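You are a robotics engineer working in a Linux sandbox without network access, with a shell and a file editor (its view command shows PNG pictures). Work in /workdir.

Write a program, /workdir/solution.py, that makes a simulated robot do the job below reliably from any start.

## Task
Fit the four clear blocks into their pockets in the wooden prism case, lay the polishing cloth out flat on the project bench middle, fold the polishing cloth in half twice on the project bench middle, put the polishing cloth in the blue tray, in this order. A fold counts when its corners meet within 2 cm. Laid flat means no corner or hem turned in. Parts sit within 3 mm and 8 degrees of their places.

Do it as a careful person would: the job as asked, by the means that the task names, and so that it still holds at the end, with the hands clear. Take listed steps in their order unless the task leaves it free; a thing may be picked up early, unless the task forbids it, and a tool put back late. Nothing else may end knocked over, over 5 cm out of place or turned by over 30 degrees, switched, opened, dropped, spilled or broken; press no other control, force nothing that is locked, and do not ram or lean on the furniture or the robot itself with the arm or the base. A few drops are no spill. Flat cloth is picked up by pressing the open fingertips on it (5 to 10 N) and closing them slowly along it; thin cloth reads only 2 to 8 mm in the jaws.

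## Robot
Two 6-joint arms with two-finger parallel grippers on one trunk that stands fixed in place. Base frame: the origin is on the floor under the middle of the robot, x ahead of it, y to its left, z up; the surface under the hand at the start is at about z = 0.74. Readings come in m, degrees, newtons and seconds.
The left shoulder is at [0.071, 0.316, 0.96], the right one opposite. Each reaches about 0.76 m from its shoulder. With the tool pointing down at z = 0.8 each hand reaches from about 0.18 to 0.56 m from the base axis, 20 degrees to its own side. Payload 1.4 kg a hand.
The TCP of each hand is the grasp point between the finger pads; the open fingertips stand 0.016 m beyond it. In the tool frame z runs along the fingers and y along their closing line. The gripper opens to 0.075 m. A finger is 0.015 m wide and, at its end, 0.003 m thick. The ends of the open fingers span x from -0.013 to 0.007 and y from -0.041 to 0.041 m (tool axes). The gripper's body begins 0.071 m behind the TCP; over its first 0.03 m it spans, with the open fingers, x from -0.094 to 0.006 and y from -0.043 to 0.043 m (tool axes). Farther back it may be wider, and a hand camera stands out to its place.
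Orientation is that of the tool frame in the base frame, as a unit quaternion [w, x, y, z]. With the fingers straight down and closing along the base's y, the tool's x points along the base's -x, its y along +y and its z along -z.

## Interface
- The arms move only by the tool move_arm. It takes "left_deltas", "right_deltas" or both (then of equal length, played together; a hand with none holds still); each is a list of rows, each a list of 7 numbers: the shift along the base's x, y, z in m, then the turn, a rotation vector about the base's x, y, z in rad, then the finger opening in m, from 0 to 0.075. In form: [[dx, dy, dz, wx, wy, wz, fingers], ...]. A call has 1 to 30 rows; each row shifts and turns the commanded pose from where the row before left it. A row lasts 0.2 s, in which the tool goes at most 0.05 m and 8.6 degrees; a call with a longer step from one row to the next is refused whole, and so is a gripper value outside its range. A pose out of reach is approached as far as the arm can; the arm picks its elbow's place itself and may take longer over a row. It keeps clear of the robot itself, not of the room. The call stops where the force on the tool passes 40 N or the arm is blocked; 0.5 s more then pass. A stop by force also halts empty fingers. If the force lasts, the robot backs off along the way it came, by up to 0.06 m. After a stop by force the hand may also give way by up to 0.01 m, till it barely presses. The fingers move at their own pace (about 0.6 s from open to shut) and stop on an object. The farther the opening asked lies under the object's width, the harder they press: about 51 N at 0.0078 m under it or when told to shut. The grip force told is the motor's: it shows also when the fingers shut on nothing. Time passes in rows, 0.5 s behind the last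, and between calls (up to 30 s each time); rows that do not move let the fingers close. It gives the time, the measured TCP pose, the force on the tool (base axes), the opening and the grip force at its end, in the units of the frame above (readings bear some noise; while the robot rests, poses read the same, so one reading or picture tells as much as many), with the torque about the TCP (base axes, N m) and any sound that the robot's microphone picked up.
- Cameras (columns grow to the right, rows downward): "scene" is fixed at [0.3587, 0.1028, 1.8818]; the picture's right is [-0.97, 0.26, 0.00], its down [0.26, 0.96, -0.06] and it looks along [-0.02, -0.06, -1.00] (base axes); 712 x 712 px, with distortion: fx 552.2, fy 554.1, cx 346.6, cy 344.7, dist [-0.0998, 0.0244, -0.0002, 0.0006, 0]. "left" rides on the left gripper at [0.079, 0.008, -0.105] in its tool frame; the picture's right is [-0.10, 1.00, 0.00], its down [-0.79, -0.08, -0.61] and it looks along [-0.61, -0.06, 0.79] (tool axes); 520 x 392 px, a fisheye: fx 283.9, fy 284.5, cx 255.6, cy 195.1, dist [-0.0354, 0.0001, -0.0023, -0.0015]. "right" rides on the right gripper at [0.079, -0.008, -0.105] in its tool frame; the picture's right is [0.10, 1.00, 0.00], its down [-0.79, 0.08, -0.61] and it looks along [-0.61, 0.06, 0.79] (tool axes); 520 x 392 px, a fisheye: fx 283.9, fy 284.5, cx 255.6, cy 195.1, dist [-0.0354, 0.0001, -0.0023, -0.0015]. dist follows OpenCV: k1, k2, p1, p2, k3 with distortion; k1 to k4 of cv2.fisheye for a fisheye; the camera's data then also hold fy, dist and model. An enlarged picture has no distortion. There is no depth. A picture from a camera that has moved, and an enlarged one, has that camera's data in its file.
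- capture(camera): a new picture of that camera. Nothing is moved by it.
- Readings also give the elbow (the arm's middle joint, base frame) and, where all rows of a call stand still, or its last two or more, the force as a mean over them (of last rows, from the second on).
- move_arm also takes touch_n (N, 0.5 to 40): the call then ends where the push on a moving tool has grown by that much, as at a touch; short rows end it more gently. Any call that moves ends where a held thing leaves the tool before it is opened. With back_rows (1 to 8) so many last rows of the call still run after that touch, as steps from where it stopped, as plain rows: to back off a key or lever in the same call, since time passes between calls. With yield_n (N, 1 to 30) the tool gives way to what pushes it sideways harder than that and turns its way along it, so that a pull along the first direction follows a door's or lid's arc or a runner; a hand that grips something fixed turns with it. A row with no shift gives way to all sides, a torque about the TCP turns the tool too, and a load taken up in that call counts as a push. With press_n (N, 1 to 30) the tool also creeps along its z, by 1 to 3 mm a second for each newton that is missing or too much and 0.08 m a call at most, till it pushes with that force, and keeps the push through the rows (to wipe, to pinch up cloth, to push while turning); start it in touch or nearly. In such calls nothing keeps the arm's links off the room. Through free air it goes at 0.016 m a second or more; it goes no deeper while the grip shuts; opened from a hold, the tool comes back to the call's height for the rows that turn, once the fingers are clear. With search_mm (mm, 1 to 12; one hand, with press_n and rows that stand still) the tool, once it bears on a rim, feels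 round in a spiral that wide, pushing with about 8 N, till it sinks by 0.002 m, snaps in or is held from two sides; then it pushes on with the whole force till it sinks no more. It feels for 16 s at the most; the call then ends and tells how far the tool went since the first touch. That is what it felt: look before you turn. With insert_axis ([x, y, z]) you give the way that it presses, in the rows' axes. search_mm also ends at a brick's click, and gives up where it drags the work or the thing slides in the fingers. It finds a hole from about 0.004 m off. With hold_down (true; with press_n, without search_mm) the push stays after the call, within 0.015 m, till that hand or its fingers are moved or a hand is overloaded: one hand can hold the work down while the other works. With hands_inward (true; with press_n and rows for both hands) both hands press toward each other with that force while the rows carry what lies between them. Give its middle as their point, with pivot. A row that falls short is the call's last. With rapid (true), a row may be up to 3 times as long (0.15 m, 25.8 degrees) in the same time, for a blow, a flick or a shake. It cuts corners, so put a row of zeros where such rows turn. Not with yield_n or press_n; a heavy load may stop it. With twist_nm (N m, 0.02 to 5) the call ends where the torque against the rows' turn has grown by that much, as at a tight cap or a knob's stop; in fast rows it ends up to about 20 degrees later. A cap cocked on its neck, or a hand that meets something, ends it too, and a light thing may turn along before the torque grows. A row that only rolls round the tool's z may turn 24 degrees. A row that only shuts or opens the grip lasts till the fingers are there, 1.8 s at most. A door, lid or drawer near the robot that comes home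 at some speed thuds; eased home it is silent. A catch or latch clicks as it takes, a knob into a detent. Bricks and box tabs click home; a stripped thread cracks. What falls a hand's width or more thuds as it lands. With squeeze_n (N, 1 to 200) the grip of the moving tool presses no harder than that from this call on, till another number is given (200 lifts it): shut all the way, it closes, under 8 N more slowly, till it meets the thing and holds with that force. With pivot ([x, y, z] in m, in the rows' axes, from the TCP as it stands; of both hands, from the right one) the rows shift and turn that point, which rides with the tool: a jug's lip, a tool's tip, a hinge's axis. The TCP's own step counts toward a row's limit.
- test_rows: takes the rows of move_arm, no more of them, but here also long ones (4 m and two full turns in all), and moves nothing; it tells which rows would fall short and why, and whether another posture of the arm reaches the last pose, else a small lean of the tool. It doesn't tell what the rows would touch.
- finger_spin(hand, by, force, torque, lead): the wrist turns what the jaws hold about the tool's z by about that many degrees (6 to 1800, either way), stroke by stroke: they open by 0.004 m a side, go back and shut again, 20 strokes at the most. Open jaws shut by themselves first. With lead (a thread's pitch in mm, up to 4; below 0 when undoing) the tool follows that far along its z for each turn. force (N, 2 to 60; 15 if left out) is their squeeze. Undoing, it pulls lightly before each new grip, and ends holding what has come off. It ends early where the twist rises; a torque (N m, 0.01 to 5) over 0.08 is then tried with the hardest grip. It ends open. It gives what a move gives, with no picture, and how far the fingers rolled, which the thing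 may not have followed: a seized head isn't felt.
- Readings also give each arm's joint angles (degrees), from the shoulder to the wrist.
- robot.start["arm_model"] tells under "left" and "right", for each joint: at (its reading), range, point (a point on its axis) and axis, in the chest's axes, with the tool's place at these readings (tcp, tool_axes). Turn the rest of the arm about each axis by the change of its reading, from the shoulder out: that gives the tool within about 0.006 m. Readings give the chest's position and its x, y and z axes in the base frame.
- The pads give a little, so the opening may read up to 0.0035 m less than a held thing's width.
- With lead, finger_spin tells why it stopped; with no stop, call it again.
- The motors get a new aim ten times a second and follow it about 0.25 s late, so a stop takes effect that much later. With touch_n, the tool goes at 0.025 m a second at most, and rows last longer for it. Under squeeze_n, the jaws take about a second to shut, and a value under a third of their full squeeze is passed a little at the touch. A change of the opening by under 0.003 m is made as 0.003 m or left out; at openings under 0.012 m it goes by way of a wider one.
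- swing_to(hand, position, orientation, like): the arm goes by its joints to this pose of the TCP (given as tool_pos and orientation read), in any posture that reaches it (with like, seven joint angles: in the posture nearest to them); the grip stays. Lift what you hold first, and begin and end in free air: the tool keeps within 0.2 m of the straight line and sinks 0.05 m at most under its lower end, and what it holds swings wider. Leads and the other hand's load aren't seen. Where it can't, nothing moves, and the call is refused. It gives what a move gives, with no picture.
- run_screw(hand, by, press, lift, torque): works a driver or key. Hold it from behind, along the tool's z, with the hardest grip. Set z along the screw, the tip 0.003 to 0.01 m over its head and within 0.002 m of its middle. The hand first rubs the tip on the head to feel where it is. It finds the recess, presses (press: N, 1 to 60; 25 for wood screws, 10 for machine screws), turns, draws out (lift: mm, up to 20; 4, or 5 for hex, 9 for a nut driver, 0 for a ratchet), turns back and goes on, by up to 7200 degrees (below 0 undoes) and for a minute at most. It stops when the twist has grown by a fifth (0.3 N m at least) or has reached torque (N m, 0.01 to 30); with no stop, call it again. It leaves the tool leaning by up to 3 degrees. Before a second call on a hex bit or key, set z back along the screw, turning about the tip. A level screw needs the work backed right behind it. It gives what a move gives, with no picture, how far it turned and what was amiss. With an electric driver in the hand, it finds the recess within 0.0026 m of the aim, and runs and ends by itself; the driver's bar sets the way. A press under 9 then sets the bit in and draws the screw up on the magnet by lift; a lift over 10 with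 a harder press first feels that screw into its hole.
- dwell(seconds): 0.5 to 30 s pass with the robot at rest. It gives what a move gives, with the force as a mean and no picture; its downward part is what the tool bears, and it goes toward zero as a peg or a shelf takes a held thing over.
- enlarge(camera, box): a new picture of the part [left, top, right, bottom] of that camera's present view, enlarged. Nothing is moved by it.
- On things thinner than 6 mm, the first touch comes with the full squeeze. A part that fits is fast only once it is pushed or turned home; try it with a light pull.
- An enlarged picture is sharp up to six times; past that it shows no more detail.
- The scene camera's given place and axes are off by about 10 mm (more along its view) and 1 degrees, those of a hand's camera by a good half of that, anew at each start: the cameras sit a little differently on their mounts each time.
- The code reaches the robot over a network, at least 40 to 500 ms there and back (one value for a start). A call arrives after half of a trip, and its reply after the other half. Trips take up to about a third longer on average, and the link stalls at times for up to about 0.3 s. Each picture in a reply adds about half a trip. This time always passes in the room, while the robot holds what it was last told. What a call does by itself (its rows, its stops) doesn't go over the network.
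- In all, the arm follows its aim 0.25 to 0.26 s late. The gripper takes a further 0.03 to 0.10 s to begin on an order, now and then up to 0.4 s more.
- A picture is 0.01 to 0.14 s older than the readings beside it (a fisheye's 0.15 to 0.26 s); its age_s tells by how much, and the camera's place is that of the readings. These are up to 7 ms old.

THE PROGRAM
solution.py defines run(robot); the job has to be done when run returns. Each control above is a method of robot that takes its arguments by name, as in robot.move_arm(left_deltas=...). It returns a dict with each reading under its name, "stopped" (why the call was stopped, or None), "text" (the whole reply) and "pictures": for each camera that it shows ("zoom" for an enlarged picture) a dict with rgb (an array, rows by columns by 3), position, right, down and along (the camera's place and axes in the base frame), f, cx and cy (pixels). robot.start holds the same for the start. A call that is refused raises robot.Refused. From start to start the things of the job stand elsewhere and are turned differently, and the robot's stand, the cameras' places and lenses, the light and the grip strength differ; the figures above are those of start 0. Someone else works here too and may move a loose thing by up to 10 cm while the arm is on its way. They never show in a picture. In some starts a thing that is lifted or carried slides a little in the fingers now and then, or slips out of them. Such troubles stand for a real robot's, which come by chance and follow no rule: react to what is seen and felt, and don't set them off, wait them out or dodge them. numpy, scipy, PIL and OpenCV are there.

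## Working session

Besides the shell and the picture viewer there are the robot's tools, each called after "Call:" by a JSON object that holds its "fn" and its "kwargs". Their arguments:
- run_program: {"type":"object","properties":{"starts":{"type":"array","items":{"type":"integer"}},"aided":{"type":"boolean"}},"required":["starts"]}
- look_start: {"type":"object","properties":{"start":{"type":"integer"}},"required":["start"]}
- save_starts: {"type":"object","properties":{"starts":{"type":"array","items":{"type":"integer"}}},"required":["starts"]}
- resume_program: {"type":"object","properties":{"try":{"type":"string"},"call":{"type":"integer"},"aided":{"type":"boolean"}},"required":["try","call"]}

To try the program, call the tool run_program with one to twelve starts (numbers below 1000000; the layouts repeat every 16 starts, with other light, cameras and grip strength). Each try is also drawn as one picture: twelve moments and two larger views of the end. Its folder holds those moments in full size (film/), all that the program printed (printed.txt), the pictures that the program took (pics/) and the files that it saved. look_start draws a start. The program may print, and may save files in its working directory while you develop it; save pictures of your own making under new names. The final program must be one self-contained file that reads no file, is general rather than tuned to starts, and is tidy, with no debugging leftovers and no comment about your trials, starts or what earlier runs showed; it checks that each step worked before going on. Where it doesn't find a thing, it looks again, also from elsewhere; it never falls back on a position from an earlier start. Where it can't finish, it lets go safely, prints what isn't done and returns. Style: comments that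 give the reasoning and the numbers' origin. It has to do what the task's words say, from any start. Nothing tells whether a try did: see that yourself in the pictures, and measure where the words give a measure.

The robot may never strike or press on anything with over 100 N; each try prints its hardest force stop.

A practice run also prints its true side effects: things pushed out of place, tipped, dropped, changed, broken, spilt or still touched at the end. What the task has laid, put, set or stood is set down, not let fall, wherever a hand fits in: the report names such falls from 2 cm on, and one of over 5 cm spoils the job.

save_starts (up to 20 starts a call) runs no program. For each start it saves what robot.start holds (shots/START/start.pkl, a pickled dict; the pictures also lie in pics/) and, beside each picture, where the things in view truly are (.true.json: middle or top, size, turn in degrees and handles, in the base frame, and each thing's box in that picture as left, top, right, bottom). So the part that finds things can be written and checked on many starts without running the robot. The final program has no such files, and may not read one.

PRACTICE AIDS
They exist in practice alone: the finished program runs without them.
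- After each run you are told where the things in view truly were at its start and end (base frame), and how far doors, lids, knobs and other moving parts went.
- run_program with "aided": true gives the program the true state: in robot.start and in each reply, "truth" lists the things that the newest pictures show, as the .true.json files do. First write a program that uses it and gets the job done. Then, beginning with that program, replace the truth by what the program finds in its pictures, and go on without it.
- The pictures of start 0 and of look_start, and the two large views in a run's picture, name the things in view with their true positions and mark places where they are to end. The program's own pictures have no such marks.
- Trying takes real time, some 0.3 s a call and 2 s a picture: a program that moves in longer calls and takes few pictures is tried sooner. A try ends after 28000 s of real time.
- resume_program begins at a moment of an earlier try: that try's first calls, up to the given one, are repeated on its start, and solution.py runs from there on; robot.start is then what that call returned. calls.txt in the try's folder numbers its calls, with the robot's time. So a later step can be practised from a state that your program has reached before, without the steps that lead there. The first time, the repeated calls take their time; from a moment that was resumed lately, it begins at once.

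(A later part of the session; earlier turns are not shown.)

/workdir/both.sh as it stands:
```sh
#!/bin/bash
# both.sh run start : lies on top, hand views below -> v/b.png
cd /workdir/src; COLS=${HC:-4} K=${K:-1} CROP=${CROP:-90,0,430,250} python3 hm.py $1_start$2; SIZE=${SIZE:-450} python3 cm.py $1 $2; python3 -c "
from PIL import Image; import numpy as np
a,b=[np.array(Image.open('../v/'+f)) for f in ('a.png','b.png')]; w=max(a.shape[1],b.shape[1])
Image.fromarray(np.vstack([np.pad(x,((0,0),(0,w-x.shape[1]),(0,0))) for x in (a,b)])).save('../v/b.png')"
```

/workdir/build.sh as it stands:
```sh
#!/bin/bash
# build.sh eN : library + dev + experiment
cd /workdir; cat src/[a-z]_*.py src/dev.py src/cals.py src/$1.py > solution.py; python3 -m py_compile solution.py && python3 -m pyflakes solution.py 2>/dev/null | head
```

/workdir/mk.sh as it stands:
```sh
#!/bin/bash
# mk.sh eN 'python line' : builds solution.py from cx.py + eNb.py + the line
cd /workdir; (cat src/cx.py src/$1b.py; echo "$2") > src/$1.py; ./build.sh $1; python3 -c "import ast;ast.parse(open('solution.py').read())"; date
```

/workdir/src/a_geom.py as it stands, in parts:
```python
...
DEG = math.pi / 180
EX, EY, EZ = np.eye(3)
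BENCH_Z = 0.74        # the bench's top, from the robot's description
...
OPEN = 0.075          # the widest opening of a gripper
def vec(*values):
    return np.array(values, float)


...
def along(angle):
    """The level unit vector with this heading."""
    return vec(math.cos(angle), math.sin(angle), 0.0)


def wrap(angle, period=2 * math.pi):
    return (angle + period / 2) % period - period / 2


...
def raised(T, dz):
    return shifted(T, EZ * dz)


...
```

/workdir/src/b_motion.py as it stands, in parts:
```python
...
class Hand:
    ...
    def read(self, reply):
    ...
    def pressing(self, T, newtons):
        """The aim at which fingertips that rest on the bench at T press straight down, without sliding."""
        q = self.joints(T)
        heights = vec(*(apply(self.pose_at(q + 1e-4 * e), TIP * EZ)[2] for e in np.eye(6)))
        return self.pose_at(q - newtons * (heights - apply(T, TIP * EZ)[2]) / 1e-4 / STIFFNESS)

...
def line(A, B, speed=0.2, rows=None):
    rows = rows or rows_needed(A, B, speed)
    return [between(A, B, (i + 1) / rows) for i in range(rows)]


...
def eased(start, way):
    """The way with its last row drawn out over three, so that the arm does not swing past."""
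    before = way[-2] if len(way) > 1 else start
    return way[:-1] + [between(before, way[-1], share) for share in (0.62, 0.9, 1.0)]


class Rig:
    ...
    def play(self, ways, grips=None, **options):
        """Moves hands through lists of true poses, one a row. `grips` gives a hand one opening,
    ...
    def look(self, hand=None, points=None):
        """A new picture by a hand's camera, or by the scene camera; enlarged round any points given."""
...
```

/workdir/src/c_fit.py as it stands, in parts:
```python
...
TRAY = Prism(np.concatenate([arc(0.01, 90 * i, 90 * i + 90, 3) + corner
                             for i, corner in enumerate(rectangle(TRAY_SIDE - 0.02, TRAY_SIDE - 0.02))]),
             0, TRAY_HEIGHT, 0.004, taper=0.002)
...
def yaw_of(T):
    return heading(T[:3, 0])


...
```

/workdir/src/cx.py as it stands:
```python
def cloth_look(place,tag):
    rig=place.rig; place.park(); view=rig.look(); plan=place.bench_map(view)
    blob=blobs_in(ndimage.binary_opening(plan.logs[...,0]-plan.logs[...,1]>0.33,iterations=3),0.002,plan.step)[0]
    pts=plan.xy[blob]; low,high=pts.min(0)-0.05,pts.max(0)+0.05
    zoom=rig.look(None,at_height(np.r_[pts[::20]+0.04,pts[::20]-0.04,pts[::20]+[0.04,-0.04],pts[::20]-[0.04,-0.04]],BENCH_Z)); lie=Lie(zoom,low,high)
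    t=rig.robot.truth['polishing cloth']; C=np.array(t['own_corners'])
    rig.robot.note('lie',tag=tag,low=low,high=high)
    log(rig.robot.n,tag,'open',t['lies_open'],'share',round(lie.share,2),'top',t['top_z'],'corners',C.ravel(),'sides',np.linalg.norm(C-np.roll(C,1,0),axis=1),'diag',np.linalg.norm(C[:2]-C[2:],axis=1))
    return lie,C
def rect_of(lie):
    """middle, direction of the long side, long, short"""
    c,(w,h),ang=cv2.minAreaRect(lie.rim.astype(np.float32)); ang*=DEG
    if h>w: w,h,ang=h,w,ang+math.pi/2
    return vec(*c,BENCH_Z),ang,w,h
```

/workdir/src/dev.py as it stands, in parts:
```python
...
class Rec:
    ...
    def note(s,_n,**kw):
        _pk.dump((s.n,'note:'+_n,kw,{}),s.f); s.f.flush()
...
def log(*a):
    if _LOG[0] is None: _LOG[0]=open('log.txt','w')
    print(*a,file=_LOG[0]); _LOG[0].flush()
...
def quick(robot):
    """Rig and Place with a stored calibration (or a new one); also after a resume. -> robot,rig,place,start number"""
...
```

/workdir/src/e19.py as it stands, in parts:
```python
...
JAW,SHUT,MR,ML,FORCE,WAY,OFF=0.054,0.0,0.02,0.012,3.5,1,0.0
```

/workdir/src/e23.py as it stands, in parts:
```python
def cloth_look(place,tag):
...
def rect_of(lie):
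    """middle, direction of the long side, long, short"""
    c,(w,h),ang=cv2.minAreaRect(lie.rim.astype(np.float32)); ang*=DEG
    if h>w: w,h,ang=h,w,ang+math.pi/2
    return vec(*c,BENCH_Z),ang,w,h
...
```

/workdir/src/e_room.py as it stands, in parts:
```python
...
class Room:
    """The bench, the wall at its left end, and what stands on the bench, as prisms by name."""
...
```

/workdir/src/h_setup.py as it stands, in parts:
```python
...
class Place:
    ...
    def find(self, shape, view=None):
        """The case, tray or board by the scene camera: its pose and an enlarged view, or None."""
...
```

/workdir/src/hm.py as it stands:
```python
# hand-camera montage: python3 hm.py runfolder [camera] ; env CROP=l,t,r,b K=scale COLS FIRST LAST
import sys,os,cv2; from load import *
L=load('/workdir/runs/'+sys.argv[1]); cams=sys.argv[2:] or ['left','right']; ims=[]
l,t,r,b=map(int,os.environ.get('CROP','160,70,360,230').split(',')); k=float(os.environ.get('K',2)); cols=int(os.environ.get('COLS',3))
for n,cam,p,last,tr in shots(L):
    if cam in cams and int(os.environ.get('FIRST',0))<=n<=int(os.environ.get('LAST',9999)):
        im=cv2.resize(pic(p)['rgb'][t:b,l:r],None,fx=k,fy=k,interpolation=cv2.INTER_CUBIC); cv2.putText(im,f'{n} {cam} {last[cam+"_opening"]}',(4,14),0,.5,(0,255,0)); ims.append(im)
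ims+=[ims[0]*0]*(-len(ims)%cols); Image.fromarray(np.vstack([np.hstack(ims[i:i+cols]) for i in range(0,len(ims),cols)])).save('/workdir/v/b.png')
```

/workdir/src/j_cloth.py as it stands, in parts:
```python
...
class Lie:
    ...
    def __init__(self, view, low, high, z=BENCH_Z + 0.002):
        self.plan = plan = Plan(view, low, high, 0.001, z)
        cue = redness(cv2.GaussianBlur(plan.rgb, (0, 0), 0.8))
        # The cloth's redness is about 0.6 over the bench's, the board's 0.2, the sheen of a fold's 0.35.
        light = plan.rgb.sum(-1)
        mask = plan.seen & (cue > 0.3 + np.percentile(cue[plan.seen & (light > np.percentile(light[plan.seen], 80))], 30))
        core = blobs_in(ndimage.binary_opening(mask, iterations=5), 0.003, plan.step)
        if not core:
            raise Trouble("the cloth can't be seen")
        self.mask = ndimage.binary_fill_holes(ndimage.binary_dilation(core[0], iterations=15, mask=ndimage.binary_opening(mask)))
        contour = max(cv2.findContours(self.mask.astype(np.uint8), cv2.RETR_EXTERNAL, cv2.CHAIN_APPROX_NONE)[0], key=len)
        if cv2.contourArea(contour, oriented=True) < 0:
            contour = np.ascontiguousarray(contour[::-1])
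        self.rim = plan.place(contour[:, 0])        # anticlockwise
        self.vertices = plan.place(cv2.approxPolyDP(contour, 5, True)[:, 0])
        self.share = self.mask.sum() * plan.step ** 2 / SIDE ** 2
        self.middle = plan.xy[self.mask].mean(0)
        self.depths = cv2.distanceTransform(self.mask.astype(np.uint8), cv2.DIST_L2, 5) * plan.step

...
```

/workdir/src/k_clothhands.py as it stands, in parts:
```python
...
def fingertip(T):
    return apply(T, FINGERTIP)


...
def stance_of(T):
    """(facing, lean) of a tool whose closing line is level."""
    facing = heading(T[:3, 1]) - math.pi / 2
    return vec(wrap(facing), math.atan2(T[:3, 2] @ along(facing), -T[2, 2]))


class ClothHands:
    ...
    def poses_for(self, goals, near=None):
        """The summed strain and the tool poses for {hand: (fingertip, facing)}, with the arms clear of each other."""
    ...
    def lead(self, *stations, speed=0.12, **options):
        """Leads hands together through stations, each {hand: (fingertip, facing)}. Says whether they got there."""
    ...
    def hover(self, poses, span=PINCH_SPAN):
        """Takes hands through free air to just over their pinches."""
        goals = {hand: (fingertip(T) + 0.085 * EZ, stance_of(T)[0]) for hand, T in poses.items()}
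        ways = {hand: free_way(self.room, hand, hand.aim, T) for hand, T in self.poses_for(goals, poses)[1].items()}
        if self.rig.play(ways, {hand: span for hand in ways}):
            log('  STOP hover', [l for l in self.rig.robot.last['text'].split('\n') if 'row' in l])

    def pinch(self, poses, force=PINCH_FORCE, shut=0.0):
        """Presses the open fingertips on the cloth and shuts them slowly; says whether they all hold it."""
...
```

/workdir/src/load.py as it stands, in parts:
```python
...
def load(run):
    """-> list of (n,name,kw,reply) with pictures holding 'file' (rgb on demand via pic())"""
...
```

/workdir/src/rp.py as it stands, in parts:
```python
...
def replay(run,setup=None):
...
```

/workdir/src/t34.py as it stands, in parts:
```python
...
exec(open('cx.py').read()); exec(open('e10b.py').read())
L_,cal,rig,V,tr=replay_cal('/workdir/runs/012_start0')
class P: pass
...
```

```bash
cd /workdir && cut -c1-230 runs/032_start0/log.txt; CROP=60,0,460,330 HC=4 ./both.sh 032 0
```

```text
4 fold2 open 0.25 share 0.26 top 0.761 corners [ 0.489 -0.004  0.748  0.491  0.005  0.747  0.489 -0.001  0.747  0.47  -0.019  0.741] sides [0.0252 0.0093 0.0063 0.0269] diag [0.0032 0.0324]
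strain 1.5806137627780456e-33 -42.859833668787495
   7 left shut [-6.2  3.  -3.6  0.9  1.1  0.1] F [ 0.63 -0.21 10.72] 0.0088 5.6 [-43.  10.]
   up [0.0029]
    9 up op [0.0029, 0.0398] C [  3.   1.   3.   7.  12.  -0.   6.   3.   3. -14. -15.  -5.] max 34.6 [ 0.4785 -0.0008  0.7463]
    11 hang op [0.0029, 0.0398] C [  0. -15.  30.  32.  -5.   9.   7. -10.  -3. -40.  29. -35.] max 91.0 [ 0.4647 -0.0033  0.8323]
    14 laid op [0.0026, 0.0398] C [  6. -15.  -1.  -7.  46.  -1.  14.   4.   2. -13. -35.  -1.] max 81.2 [0.515  0.086  0.7418]
19 relaid open 0.22 share 0.22 top 0.786 corners [0.522 0.07  0.741 0.51  0.131 0.741 0.53  0.09  0.744 0.502 0.051 0.741] sides [0.0276 0.0622 0.0457 0.0481] diag [0.0217 0.0804]
    20 relaid op [0.0496, 0.0398] C [  6. -16.  -1.  -6.  46.  -1.  14.   4.   2. -14. -35.  -1.] max 80.4 [0.516  0.0855 0.7418]
find tray [ 0.4591 -0.2401  0.7408] -6.572039536927089 0.9576923076923077
strain 1.5806137627780456e-33 5.600007090618862
   26 right shut [-2.5 -0.7 -0.1 -0.2  0.2 -0.7] F [ 0.11  0.4  10.78] 0.004 11.8 [ 6. 10.]
   up [0.004]
    28 up op [0.0496, 0.004] C [  4. -17.  -1.  -4.  45.  -1.  15.   5.   3. -13. -33.  -1.] max 78.5 [0.5145 0.083  0.742 ]
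    30 hang op [0.0496, 0.004] C [ 28. -24.  35.  22.  23.  13. -19. -21. -14. -29.  21. -32.] max 98.8 [0.5225 0.0837 0.8935]
    33 laid op [0.0496, 0.0039] C [ 17.  -9.  -2. -16.  30.   4.  13. -30.   2. -14.   8.  -2.] max 66.7 [ 0.523  -0.1733  0.7495]
Traceback (most recent call last):
  File "solution.py", line 2070, in run
    lie,C=cloth_look(place,'tray'); tr(rig,'tray')
          ~~~~~~~~~~^^^^^^^^^^^^^^
  File "solution.py", line 2037, in cloth_look
    zoom=rig.look(None,at_height(np.r_[pts[::20]+0.04,pts[::20]-0.04,pts[::20]+[0.04,-0.04],pts[::20]-[0.04,-0.04]],BENCH_Z)); lie=Lie(zoom,low,high)
                                                                                                                                   ~~~^^^^^^^^^^^^^^^
  File "solution.py", line 1793, in __init__
    raise Trouble("the cloth can't be seen")
<run_path>.Trouble: the cloth can't be seen

end 38 264.57224321365356
```

View /workdir/v/b.png

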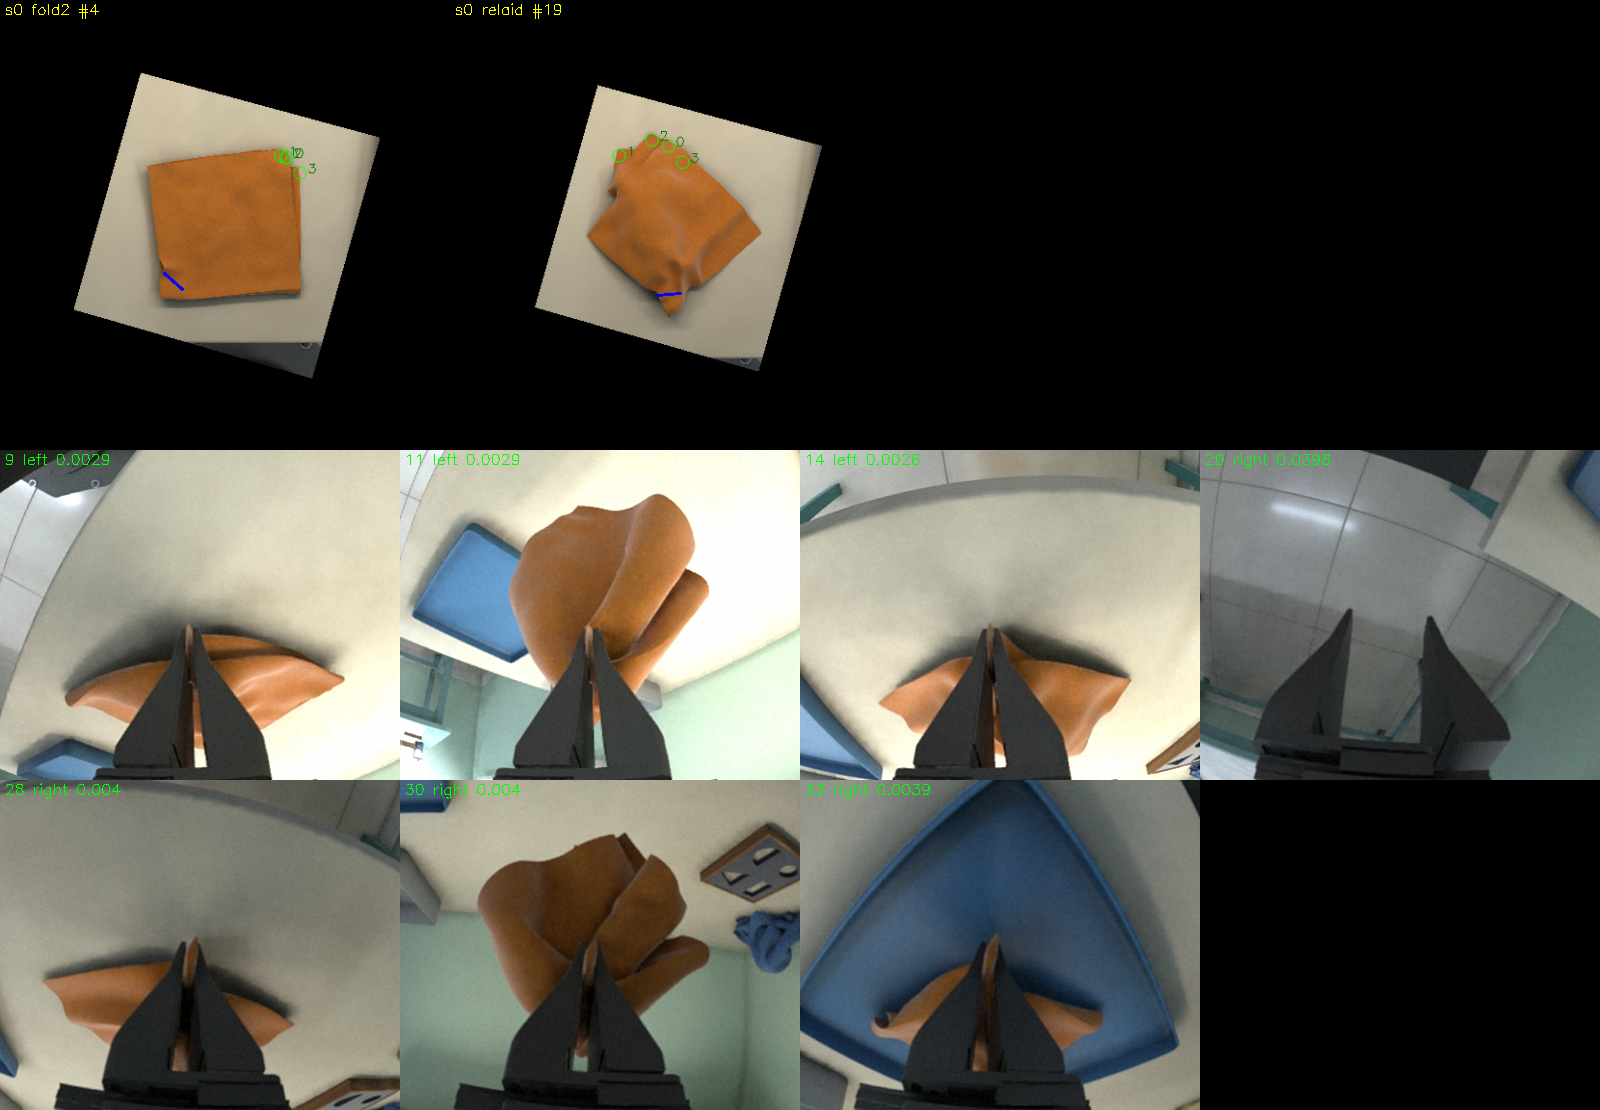

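```bash
cd /workdir && python3 - <<'E'
import re
p='src/j_cloth.py'; s=open(p).read()
s=s.replace("""        light = plan.rgb.sum(-1)
        mask = plan.seen & (cue > 0.3 + np.percentile(cue[plan.seen & (light > np.percentile(light[plan.seen], 80))], 30))
""","""        light = plan.rgb.sum(-1)
        mask = plan.seen & (cue > 0.3 + max(0.0, np.percentile(cue[plan.seen & (light > np.percentile(light[plan.seen], 80))], 30)).clip(0,0.2))
""").replace("max(0.0, np.percentile(cue[plan.seen & (light > np.percentile(light[plan.seen], 80))], 30)).clip(0,0.2)","np.percentile(cue[plan.seen & (light > np.percentile(light[plan.seen], 80))], 30).clip(0, 0.2)")
open(p,'w').write(s)
E
cat > src/e24b.py <<'E'
def tr(rig,tag,hand=None):
    rig.look(hand or rig.right); C=np.array(rig.robot.truth['polishing cloth']['own_corners'])
    log('   ',rig.robot.n,tag,'op',[h.opening for h in rig.hands],'C',((C-C.mean(0))*1e3).round().ravel(),'max',(cdist(C,C).max()*1e3).round(1),C.mean(0))
def press_slide(ch,hand,p,f0,q,f1,force=6):
    rig=ch.rig; ch.facing_play=5*DEG
    st,G=ch.poses_for({hand:(p,f0)}); T=G[hand]; ch.hover(G,OPEN); log('slide',st,stance_of(T)/DEG)
    rig.play({hand:eased(hand.aim,line(hand.aim,raised(T,0.016),rows=4))})
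    way=line(hand.aim,raised(T,0.004),rows=2)+line(raised(T,0.004),hand.pressing(raised(T,0.004),force),rows=3); near=G
    for s in np.linspace(0,1,21)[1:]:
        near=ch.poses_for({hand:(p+(q-p)*s,f0+(f1-f0)*s)},near)[1]; way.append(hand.pressing(raised(near[hand],0.004),force))
    log(rig.play({hand:way+way[-1:]}),hand.force); tr(rig,'slid',hand)
    rig.play({hand:line(hand.aim,near[hand],rows=1)+line(near[hand],raised(near[hand],0.05),rows=3)})
def run(robot):
    robot,rig,place,s=quick(robot); L,R=rig.hands; room=place.room; ch=ClothHands(place)
    try:
        T=place.find(TRAY)[0]; yaw=wrap(yaw_of(T),math.pi/2); tc=vec(*T[:2,3],BENCH_Z); d=along(yaw-math.pi/2)
        lie,C=cloth_look(place,'fold2'); c,a,w,h=rect_of(lie); a=wrap(a,math.pi/2)
        if SLIDE:
            press_slide(ch,R,c,a,tc-d*0.27,yaw+math.pi/2)
            lie,C=cloth_look(place,'turned'); tr(rig,'turned'); c,a,w,h=rect_of(lie); a=wrap(a,math.pi/2)
        n=along(a-math.pi/2); edge=c+n*((lie.rim-c[:2])@n[:2]).max(); p=edge-n*INSET; ch.facing_play=8*DEG; f=a+FACE*DEG
        st,G=ch.poses_for({R:(p,f)}); robot.note('pair',G=list(G.values())); ch.hover(G,JAW); ch.pinch(G,FORCE); tr(rig,'up')
        ch.facing_play=12*DEG; f=yaw+FACE*DEG; end=tc+d*(0.087-INSET+0.008)
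        ch.lead({R:(tc-d*0.145+EZ*LIFT,f)},speed=0.08); tr(rig,'lifted')
        ch.lead({R:(tc-d*0.08+EZ*LIFT,f)},speed=0.08); tr(rig,'over')
        ch.lead({R:(tc+EZ*0.035,f)},{R:(end+d*0.012+EZ*0.02,f)},{R:(end+d*0.012+EZ*0.008,f)},speed=0.08); tr(rig,'laid')
        rig.play({R:[R.aim]*5},{R:np.linspace(0.016,0.04,5)}); ch.lead({R:(fingertip(R.aim)+0.07*EZ,f)})
        lie,C=cloth_look(place,'tray'); tr(rig,'tray')
    except Exception:
        import traceback; log(traceback.format_exc())
    log('end',robot.n,_tm.time()-robot.t0)
E
./mk.sh e24 'SLIDE=1;INSET=0.012;FACE=0;JAW=0.036;FORCE=8;LIFT=0.05'
```

```text
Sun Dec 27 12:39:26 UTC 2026
```

Call:
{"fn": "resume_program", "kwargs": {"try": "023_start0", "call": 133, "aided": true}}

```text
start 0: the program ran to its end; ended at 443 s after 38 calls; force stops 0; side effects: none; picture: runs/033_start0/film.png
truly, at the start (base frame, m): wooden prism case middle [0.608, 0.378, 0.75], turned 172.0 degrees; triangular prism middle [0.346, 0.395, 0.765], turned -70.0 degrees; half-round block middle [0.266, 0.523, 0.754], turned -86.0 degrees; oblong block middle [0.436, 0.367, 0.765], turned -126.0 degrees; round block middle [0.458, 0.475, 0.759], turned -96.0 degrees; polishing cloth middle [0.446, 0.063, 0.764], its own corners [[0.435, 0.18, 0.741], [0.477, 0.101, 0.741], [0.435, -0.082, 0.741], [0.411, 0.116, 0.776]], 17% lying open; cloth tray top [0.451, -0.242, 0.744], turned -96.0 degrees; prism board middle [0.369, 0.438, 0.746], turned -90.0 degrees; blue tray middle [0.451, -0.242, 0.752], turned -96.0 degrees
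truly, at the end (base frame, m): wooden prism case middle [0.608, 0.378, 0.75], turned 172.0 degrees; triangular prism middle [0.346, 0.395, 0.765], turned -70.0 degrees; half-round block middle [0.266, 0.523, 0.754], turned -86.0 degrees; oblong block middle [0.436, 0.367, 0.765], turned -126.0 degrees; round block middle [0.458, 0.475, 0.759], turned -96.0 degrees; polishing cloth middle [0.447, -0.265, 0.747], its own corners [[0.535, -0.191, 0.751], [0.529, -0.189, 0.749], [0.536, -0.192, 0.751], [0.543, -0.19, 0.745]], 26% lying open; project bench middle top [0.49, 0.108, 0.74], turned -90.0 degrees; cloth tray top [0.451, -0.242, 0.744], turned -96.0 degrees; prism board middle [0.369, 0.438, 0.746], turned -90.0 degrees
```

```bash
cd /workdir && cut -c1-230 runs/033_start0/log.txt; CROP=60,0,460,330 HC=4 ./both.sh 033 0
```

```text
find tray [ 0.4591 -0.2402  0.7407] -6.568951863599351 0.9576923076923077
6 fold2 open 0.25 share 0.26 top 0.761 corners [ 0.489 -0.004  0.748  0.491  0.005  0.747  0.489 -0.001  0.747  0.47  -0.019  0.741] sides [0.0252 0.0093 0.0063 0.0269] diag [0.0032 0.0324]
slide 0.0006249999999999978 [3.2052 9.    ]
None [-0.1  1.8  6.6]
    11 slid op [0.0401, 0.0747] C [ -0.   3.   2.  -7.   9.   1.  -2.   5.   1.   9. -18.  -5.] max 32.0 [0.57   0.0878 0.7458]
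16 turned open 0.26 share 0.26 top 0.76 corners [0.572 0.096 0.748 0.564 0.101 0.747 0.57  0.097 0.747 0.582 0.074 0.741] sides [0.0252 0.0095 0.0072 0.0266] diag [0.0024 0.033 ]
    17 turned op [0.0401, 0.0748] C [  0.   4.   2.  -8.   9.   1.  -2.   5.   1.  10. -18.  -5.] max 33.0 [0.572  0.092  0.7458]
   20 right shut [-5.4 -1.   2.1 -0.6  0.9 -0.4] F [-0.06 -0.39 11.61] 0.0079 23.7 [-12.  10.]
   up [0.0024]
    22 up op [0.0401, 0.0024] C [ -0.   2.   2.  -7.   8.   1.  -2.   6.   2.  10. -15.  -5.] max 29.2 [0.5693 0.0823 0.746 ]
    24 lifted op [0.0401, 0.0024] C [ -1.   2.   2.  -7.   7.   0.  -2.   5.   2.  10. -15.  -5.] max 28.9 [0.5635 0.0247 0.7458]
    26 over op [0.0401, 0.0024] C [  1.   2.   2.  -8.   6.   0.  -2.   5.   1.  10. -12.  -4.] max 26.5 [ 0.5523 -0.0315  0.7448]
    28 laid op [0.0401, 0.0024] C [-1. -1.  2. -7.  2.  0.  1. -2.  2.  7.  1. -4.] max 14.6 [ 0.535  -0.1935  0.749 ]
33 tray open 0.26 share 0.27 top 0.758 corners [ 0.535 -0.191  0.751  0.529 -0.189  0.749  0.536 -0.192  0.751  0.543 -0.19   0.745] sides [0.01   0.0066 0.0079 0.0094] diag [0.0014 0.0146]
    34 tray op [0.0401, 0.0404] C [-1. -1.  2. -7.  2.  0.  0. -2.  2.  7.  1. -4.] max 14.6 [ 0.5358 -0.1905  0.749 ]
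end 34 163.8978352546692
```

View /workdir/v/b.png

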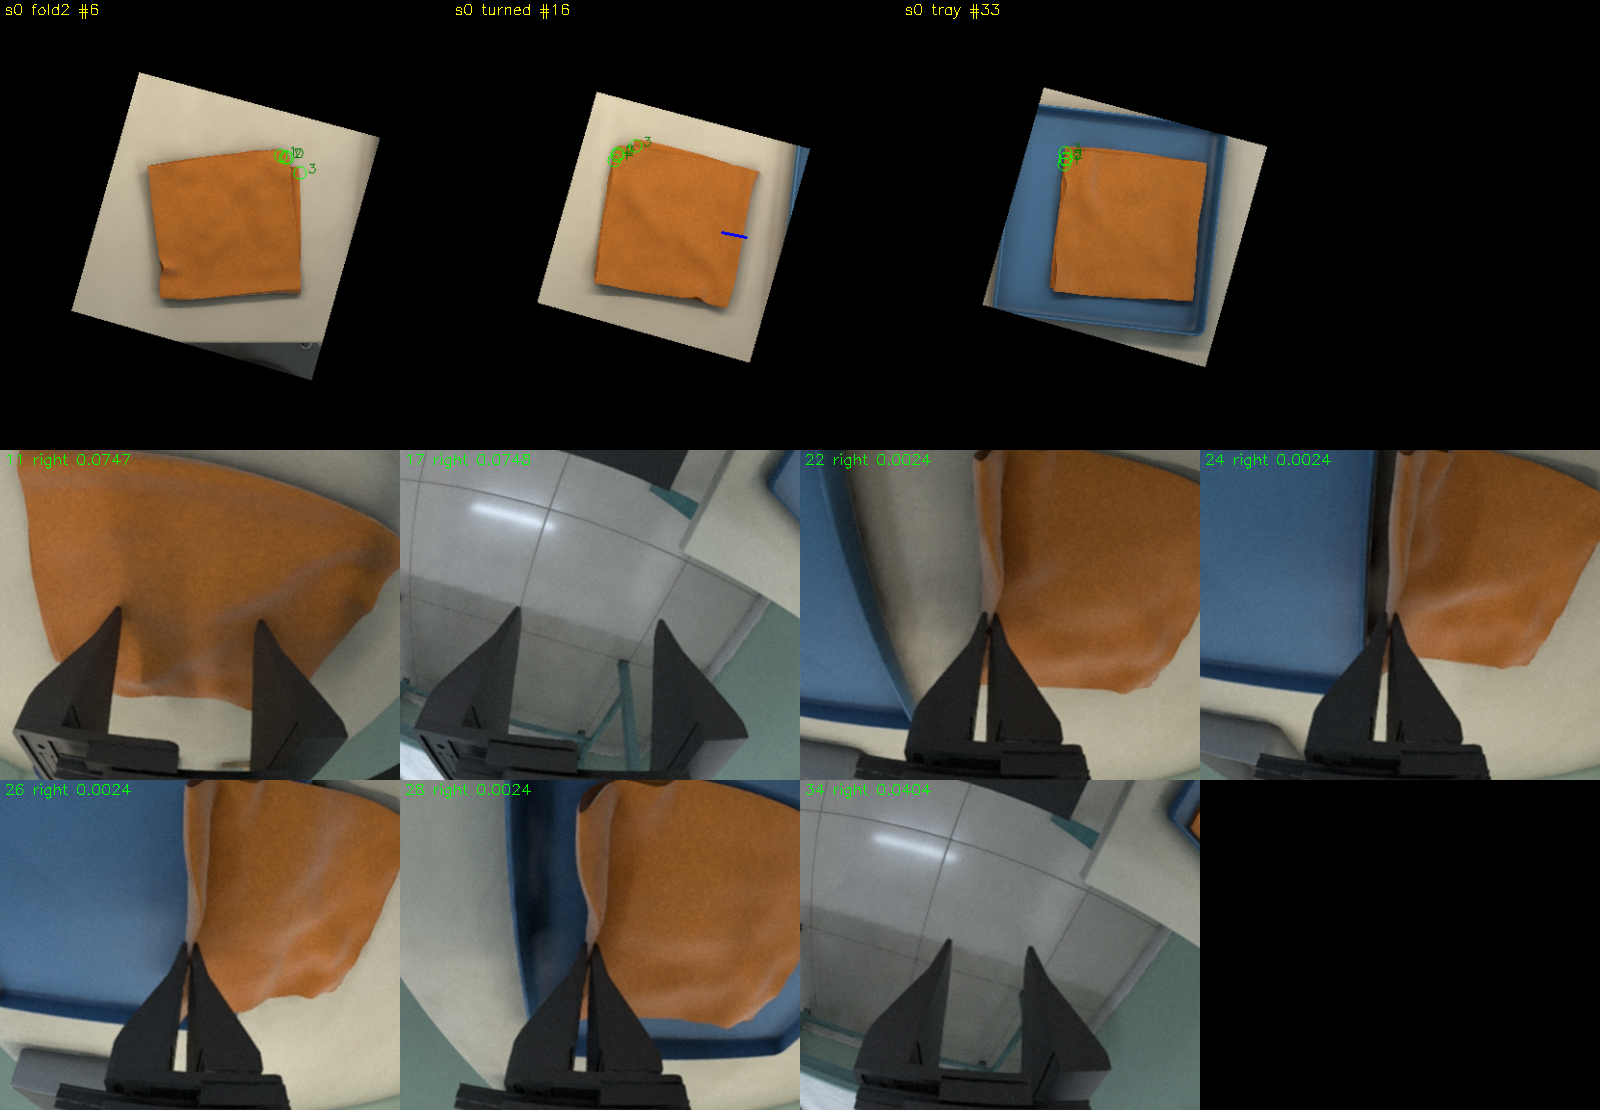

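```bash
cd /workdir && python3 - <<'E'
s=open('src/e24b.py').read()
head=s[:s.index('def run(robot)')]
open('src/e25b.py','w').write(head+'''def run(robot):
    robot,rig,place,s=quick(robot); L,R=rig.hands; room=place.room; ch=ClothHands(place)
    try:
        lie,C=cloth_look(place,'fold2'); c,a,w,h=rect_of(lie); a=wrap(a,math.pi/2); tr(rig,'first')
        press_slide(ch,R,c,a,vec(0.42,0.16,BENCH_Z),math.pi/2)
        for LIFT,DRAG in STEPS:
            lie,C=cloth_look(place,'turned'); tr(rig,'turned'); c,a,w,h=rect_of(lie); a=wrap(a,math.pi/2)
            n=along(a-math.pi/2); edge=c+n*((lie.rim-c[:2])@n[:2]).max(); p=edge-n*0.012; ch.facing_play=8*DEG; f=a
            st,G=ch.poses_for({R:(p,f)}); robot.note('pair',G=list(G.values())); ch.hover(G,0.036); ch.pinch(G,8); tr(rig,'up')
            ch.facing_play=12*DEG
            ch.lead({R:(p+EZ*LIFT-n*LIFT*0.3,f)},speed=0.08); tr(rig,'lifted')
            ch.lead({R:(p+n*(DRAG-LIFT*0.3)+EZ*LIFT,f)},speed=0.08); tr(rig,'over')
            ch.lead({R:(p+n*DRAG+EZ*0.03,f)},{R:(p+n*(DRAG+0.01)+EZ*0.005,f)},speed=0.08); tr(rig,'laid')
            rig.play({R:[R.aim]*5},{R:np.linspace(0.016,0.04,5)}); ch.lead({R:(fingertip(R.aim)+0.07*EZ,f)})
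        lie,C=cloth_look(place,'end'); tr(rig,'end')
    except Exception:
        import traceback; log(traceback.format_exc())
    log('end',robot.n,_tm.time()-robot.t0)
''')
E
./mk.sh e25 'STEPS=[(0.09,0.05),(0.14,0.05)]'
```

```text
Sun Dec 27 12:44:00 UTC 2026
```

Call:
{"fn": "resume_program", "kwargs": {"try": "023_start0", "call": 133, "aided": true}}

```text
start 0: the program ran to its end; ended at 483 s after 55 calls; force stops 0; side effects: none; picture: runs/034_start0/film.png
truly, at the start (base frame, m): wooden prism case middle [0.608, 0.378, 0.75], turned 172.0 degrees; triangular prism middle [0.346, 0.395, 0.765], turned -70.0 degrees; half-round block middle [0.266, 0.523, 0.754], turned -86.0 degrees; oblong block middle [0.436, 0.367, 0.765], turned -126.0 degrees; round block middle [0.458, 0.475, 0.759], turned -96.0 degrees; polishing cloth middle [0.446, 0.063, 0.764], its own corners [[0.435, 0.18, 0.741], [0.477, 0.101, 0.741], [0.435, -0.082, 0.741], [0.411, 0.116, 0.776]], 17% lying open; cloth tray top [0.451, -0.242, 0.744], turned -96.0 degrees; prism board middle [0.369, 0.438, 0.746], turned -90.0 degrees; blue tray middle [0.451, -0.242, 0.752], turned -96.0 degrees
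truly, at the end (base frame, m): wooden prism case middle [0.608, 0.378, 0.75], turned 172.0 degrees; triangular prism middle [0.346, 0.395, 0.765], turned -70.0 degrees; half-round block middle [0.266, 0.523, 0.754], turned -86.0 degrees; oblong block middle [0.436, 0.367, 0.765], turned -126.0 degrees; round block middle [0.458, 0.475, 0.759], turned -96.0 degrees; polishing cloth middle [0.342, -0.023, 0.748], its own corners [[0.443, -0.014, 0.748], [0.443, 0.006, 0.746], [0.446, 0.0, 0.749], [0.443, -0.034, 0.741]], 21% lying open; project bench middle top [0.49, 0.108, 0.74], turned -90.0 degrees; cloth tray top [0.451, -0.242, 0.744], turned -96.0 degrees; prism board middle [0.369, 0.438, 0.746], turned -90.0 degrees
```

```bash
cd /workdir && grep -v corners runs/034_start0/log.txt | cut -c1-200; CROP=60,0,460,330 HC=6 K=0.7 SIZE=400 ./both.sh 034 0
```

```text
    5 first op [0.0401, 0.0398] C [  4.   1.   2.   6.  10.   1.   4.   4.   1. -15. -14.  -5.] max 32.4 [ 0.4847 -0.0047  0.7458]
slide 0.0006249999999999978 [3.231 9.   ]
None [-2.4 -3.   8.4]
    10 slid op [0.0401, 0.0748] C [  1.   4.   2.  -5.  11.   0.  -1.   6.   2.   5. -20.  -5.] max 33.0 [0.518  0.1702 0.7458]
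    16 turned op [0.0401, 0.0748] C [  1.   3.   2.  -5.  10.   0.  -0.   5.   2.   6. -20.  -5.] max 32.3 [0.5185 0.1775 0.7458]
   20 right shut [-1.9  1.6  3.  -0.1  0.  -0.3] F [-0.43 -0.84 11.56] 0.008 16.2 [-25.  10.]
   up [0.002]
    22 up op [0.0401, 0.002] C [ -2.  -5.   2.  -5.  13.   1.  -1.   9.   3.   6. -16.  -5.] max 31.6 [0.5155 0.1673 0.7463]
    24 lifted op [0.0401, 0.002] C [ -0.  -5.   2.  -5.  13.   1.  -1.   9.   3.   7. -17.  -5.] max 32.9 [0.5142 0.151  0.7463]
    26 over op [0.0401, 0.002] C [ -1.  -6.   2.  -4.  13.   1.   0.   9.   3.   5. -18.  -5.] max 32.8 [0.497  0.0955 0.7463]
    28 laid op [0.0401, 0.002] C [ -1.  -6.   1.  -4.  14.   0.   0.  10.   3.   5. -17.  -6.] max 32.8 [0.498  0.0983 0.7465]
    34 turned op [0.0401, 0.04] C [ -1.  -6.   1.  -4.  14.   0.   0.  10.   3.   5. -17.  -6.] max 32.8 [0.498  0.0983 0.7465]
   37 right shut [ 0.1  4.1  1.1  0.6 -0.3 -0.2] F [-0.89 -0.08 11.08] 0.003 9.9 [-30.  10.]
   up [0.0026]
    39 up op [0.0401, 0.0026] C [ -2.  -7.   2.  -4.  14.   1.   1.  10.   3.   5. -17.  -5.] max 32.6 [0.4915 0.087  0.7463]
    41 lifted op [0.0401, 0.0026] C [  1.   1.   3.  -1.  18.  -2.   4.  10.   1.  -4. -28.  -3.] max 46.1 [0.464  0.0272 0.7438]
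    43 over op [0.0401, 0.0026] C [  1.   0.   3.  -1.  18.  -2.   4.   9.   1.  -5. -27.  -3.] max 45.2 [ 0.4398 -0.017   0.7438]
    45 laid op [0.0401, 0.0026] C [ -1.  -4.   2.  -1.  17.   0.   2.  10.   3.  -1. -24.  -5.] max 41.3 [ 0.4398 -0.0173  0.746 ]
    51 end op [0.0401, 0.0395] C [ -1.  -3.   2.  -1.  16.   0.   2.  10.   3.  -1. -24.  -5.] max 40.3 [ 0.4438 -0.0105  0.746 ]
end 51 301.36322045326233
```

View /workdir/v/b.png

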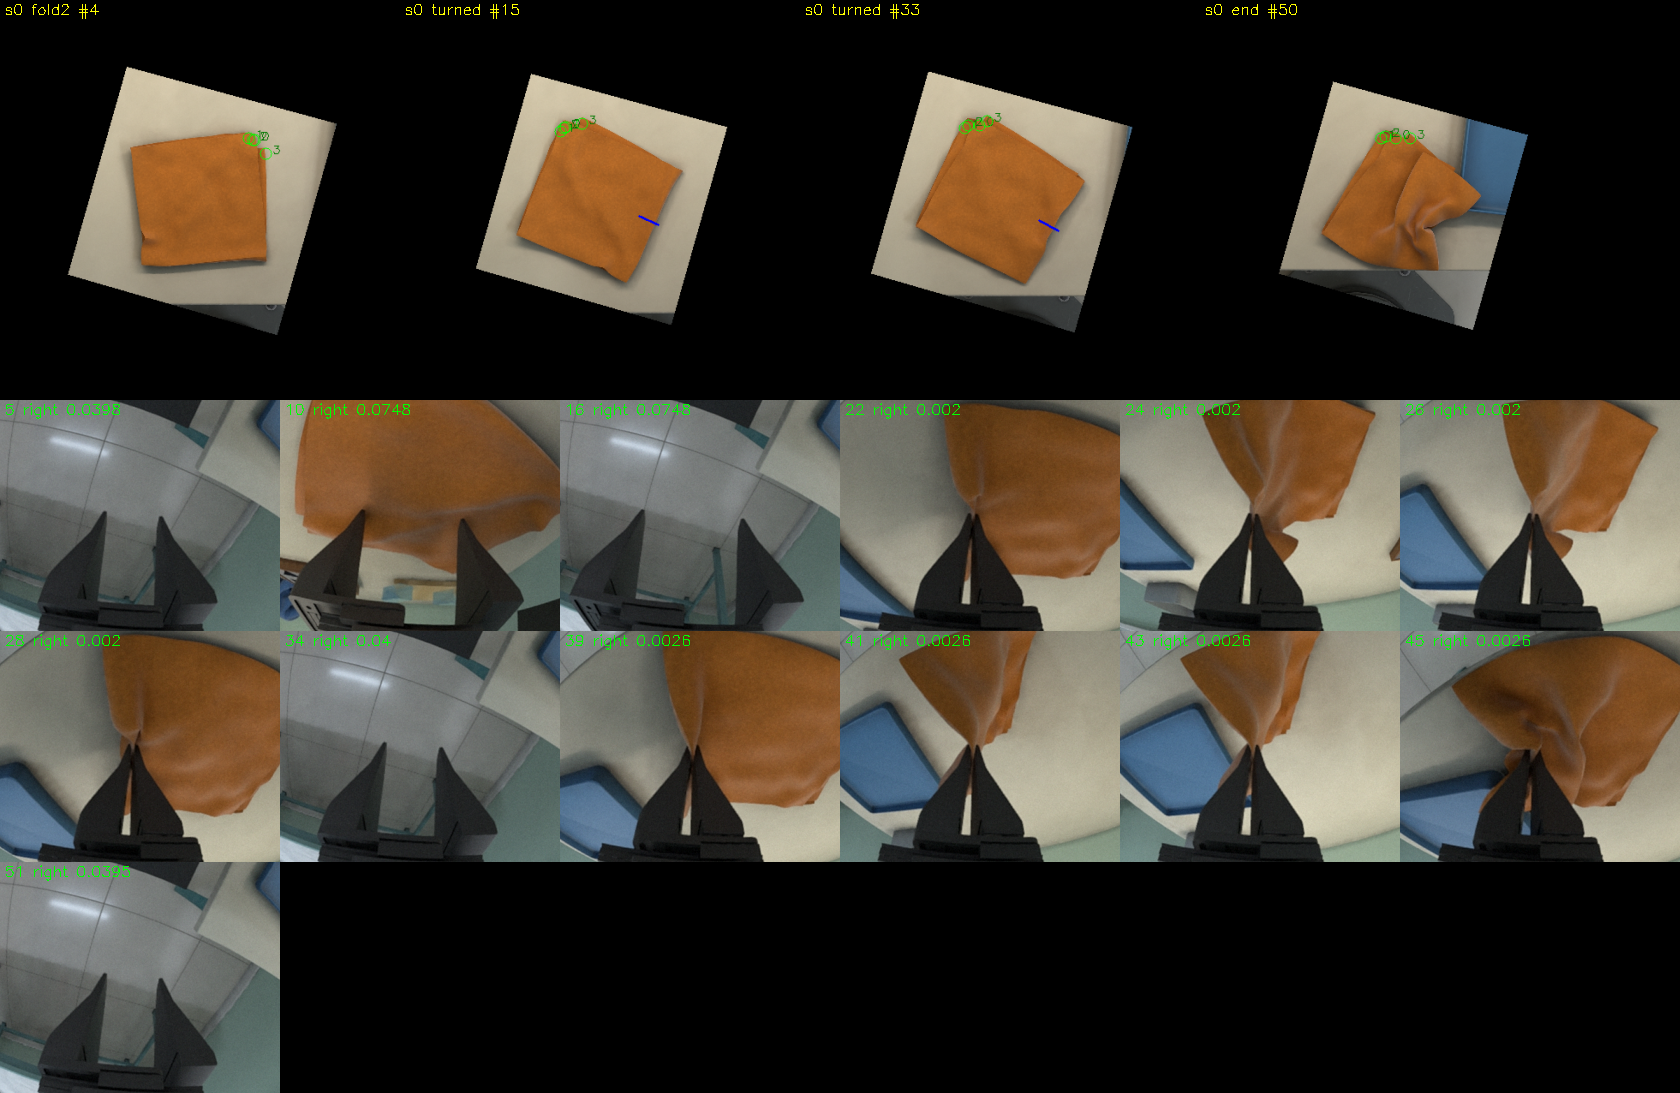

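```bash
cd /workdir && cd src && cat > t40.py <<'E'
from rp import *
rig,V,tr=replay('/workdir/runs/034_start0'.replace('034_start0','012_start0'))
class P: pass
p=P(); p.rig=rig; p.room=Room(0.15,0.85); ch=ClothHands(p); L,R=rig.hands
def line_station(mid,ang,span,facings): return {h:(mid+along(ang)*h.sign*span/2,ang+f) for h,f in facings.items()}
ch.facing_play=8*DEG
t=time.time()
for name,F in (('opp',{R:0,L:math.pi}),('same',{R:0,L:0})):
  for ang in (45,60,75,90,105,120,135):
    row=[]
    for y in (0.06,0.12,0.18,0.24):
        for x in (0.36,0.42,0.47):
            row.append(ch.poses_for(line_station(vec(x,y,BENCH_Z),ang*DEG,0.14,F))[0])
    print(name,ang,' | '.join(' '.join('%5.1f'%v for v in row[i:i+3]) for i in range(0,12,3)))
print(time.time()-t)
for s in range(16):
    T=json.load(open(glob.glob(f'/workdir/shots/{s}/pics/*scene*.true.json')[0])) if glob.glob(f'/workdir/shots/{s}/pics/*scene*.true.json') else None
    if T:
        T=T if isinstance(T,list) else T.get('things',T)
        print(s,[(t['name'][:9],t.get('centre',t.get('top')),t.get('yaw')) for t in T if t['name'] in('blue tray','wooden prism case')])
E
python3 t40.py
```

```text
opp 45   4.2   2.8   3.7 |   6.1   4.1   5.3 |   9.1   5.9   5.9 |  17.8   9.1   9.5
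opp 60   0.7   0.9   1.1 |   1.6   1.7   1.9 |   3.1   3.1   3.1 |   4.0   4.1   5.1
opp 75   0.7   0.7   0.7 |   0.7   0.7   0.7 |   1.3   1.1   0.9 |   1.9   1.6   1.5
opp 90   0.7   0.7   0.7 |   0.7   0.7   0.7 |   0.7   0.7   0.7 |   1.0   0.7   1.1
opp 105   0.7   0.7   0.7 |   0.7   0.7   0.7 |   0.7   0.7   1.6 |   0.7   1.3   7.5
opp 120   0.7   0.7   1.6 |   0.7   0.7   4.9 |   0.7   2.8  12.2 |   1.7  10.4  64.0
opp 135   2.6   1.0  13.7 |   2.6   7.0  22.5 |   4.1  16.3  64.0 |  12.8  64.0  64.0
same 45   2.0   1.6   4.9 |   2.0   1.4   4.2 |   2.0   1.3 110.9 |   2.1   1.2   3.1
same 60   1.3   1.3   1.4 |   1.3   1.3   1.5 |   1.3   1.3   1.5 |   1.3   1.3   1.4
same 75   1.3   1.3   1.3 |   1.3   1.3   1.3 |   1.3   1.3   1.3 |   1.3   1.2   1.2
same 90   1.3   1.3   1.3 |   1.3   1.3   1.3 |   1.4   1.3   1.2 |   1.3   1.2   1.6
same 105   2.7   2.3   2.1 |   1.3   1.4   1.2 |   1.3   1.2   2.1 |   1.2   1.7   7.9
same 120   9.7   8.6   8.9 |   3.8   3.9   8.4 |   1.3   3.8  13.4 |   2.2  10.9  64.5
same 135  25.4  23.6  34.5 |  13.0  19.4  34.9 |   8.7  22.0  70.2 |  14.1  65.7  66.5
39.25530457496643
0 [('wooden pr', [0.608, 0.378, 0.75], 172.0), ('blue tray', [0.451, -0.242, 0.752], -96.0)]
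1 [('wooden pr', [0.455, 0.56, 0.75], -88.0), ('blue tray', [0.323, -0.115, 0.752], -101.0)]
2 [('wooden pr', [0.528, 0.671, 0.75], -106.0), ('blue tray', [0.411, -0.144, 0.752], -91.0)]
3 [('wooden pr', [0.478, 0.462, 0.75], -102.0), ('blue tray', [0.33, -0.138, 0.752], -86.0)]
4 [('wooden pr', [0.574, 0.419, 0.75], -19.0), ('blue tray', [0.437, -0.179, 0.752], -104.0)]
5 [('wooden pr', [0.569, 0.393, 0.75], -80.0), ('blue tray', [0.425, -0.159, 0.752], -96.0)]
6 [('wooden pr', [0.467, 0.598, 0.75], -123.0), ('blue tray', [0.317, -0.072, 0.752], -96.0)]
7 [('wooden pr', [0.571, 0.495, 0.75], 68.0), ('blue tray', [0.425, -0.175, 0.752], -83.0)]
8 [('wooden pr', [0.476, 0.53, 0.75], -94.0), ('blue tray', [0.331, -0.141, 0.752], -101.0)]
9 [('wooden pr', [0.45, 0.683, 0.75], -87.0), ('blue tray', [0.309, -0.127, 0.752], -91.0)]
10 [('wooden pr', [0.568, 0.445, 0.75], -100.0), ('blue tray', [0.417, -0.199, 0.752], -93.0)]
11 [('wooden pr', [0.553, 0.467, 0.75], -103.0), ('blue tray', [0.407, -0.223, 0.752], -93.0)]
12 [('wooden pr', [0.515, 0.494, 0.75], 67.0), ('blue tray', [0.371, -0.008, 0.752], -89.0)]
13 [('wooden pr', [0.499, 0.6, 0.75], 177.0), ('blue tray', [0.382, -0.097, 0.752], -100.0)]
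14 [('wooden pr', [0.447, 0.531, 0.75], -87.0), ('blue tray', [0.317, -0.178, 0.752], -90.0)]
15 [('wooden pr', [0.468, 0.458, 0.75], -158.0), ('blue tray', [0.329, -0.192, 0.752], -94.0)]
```

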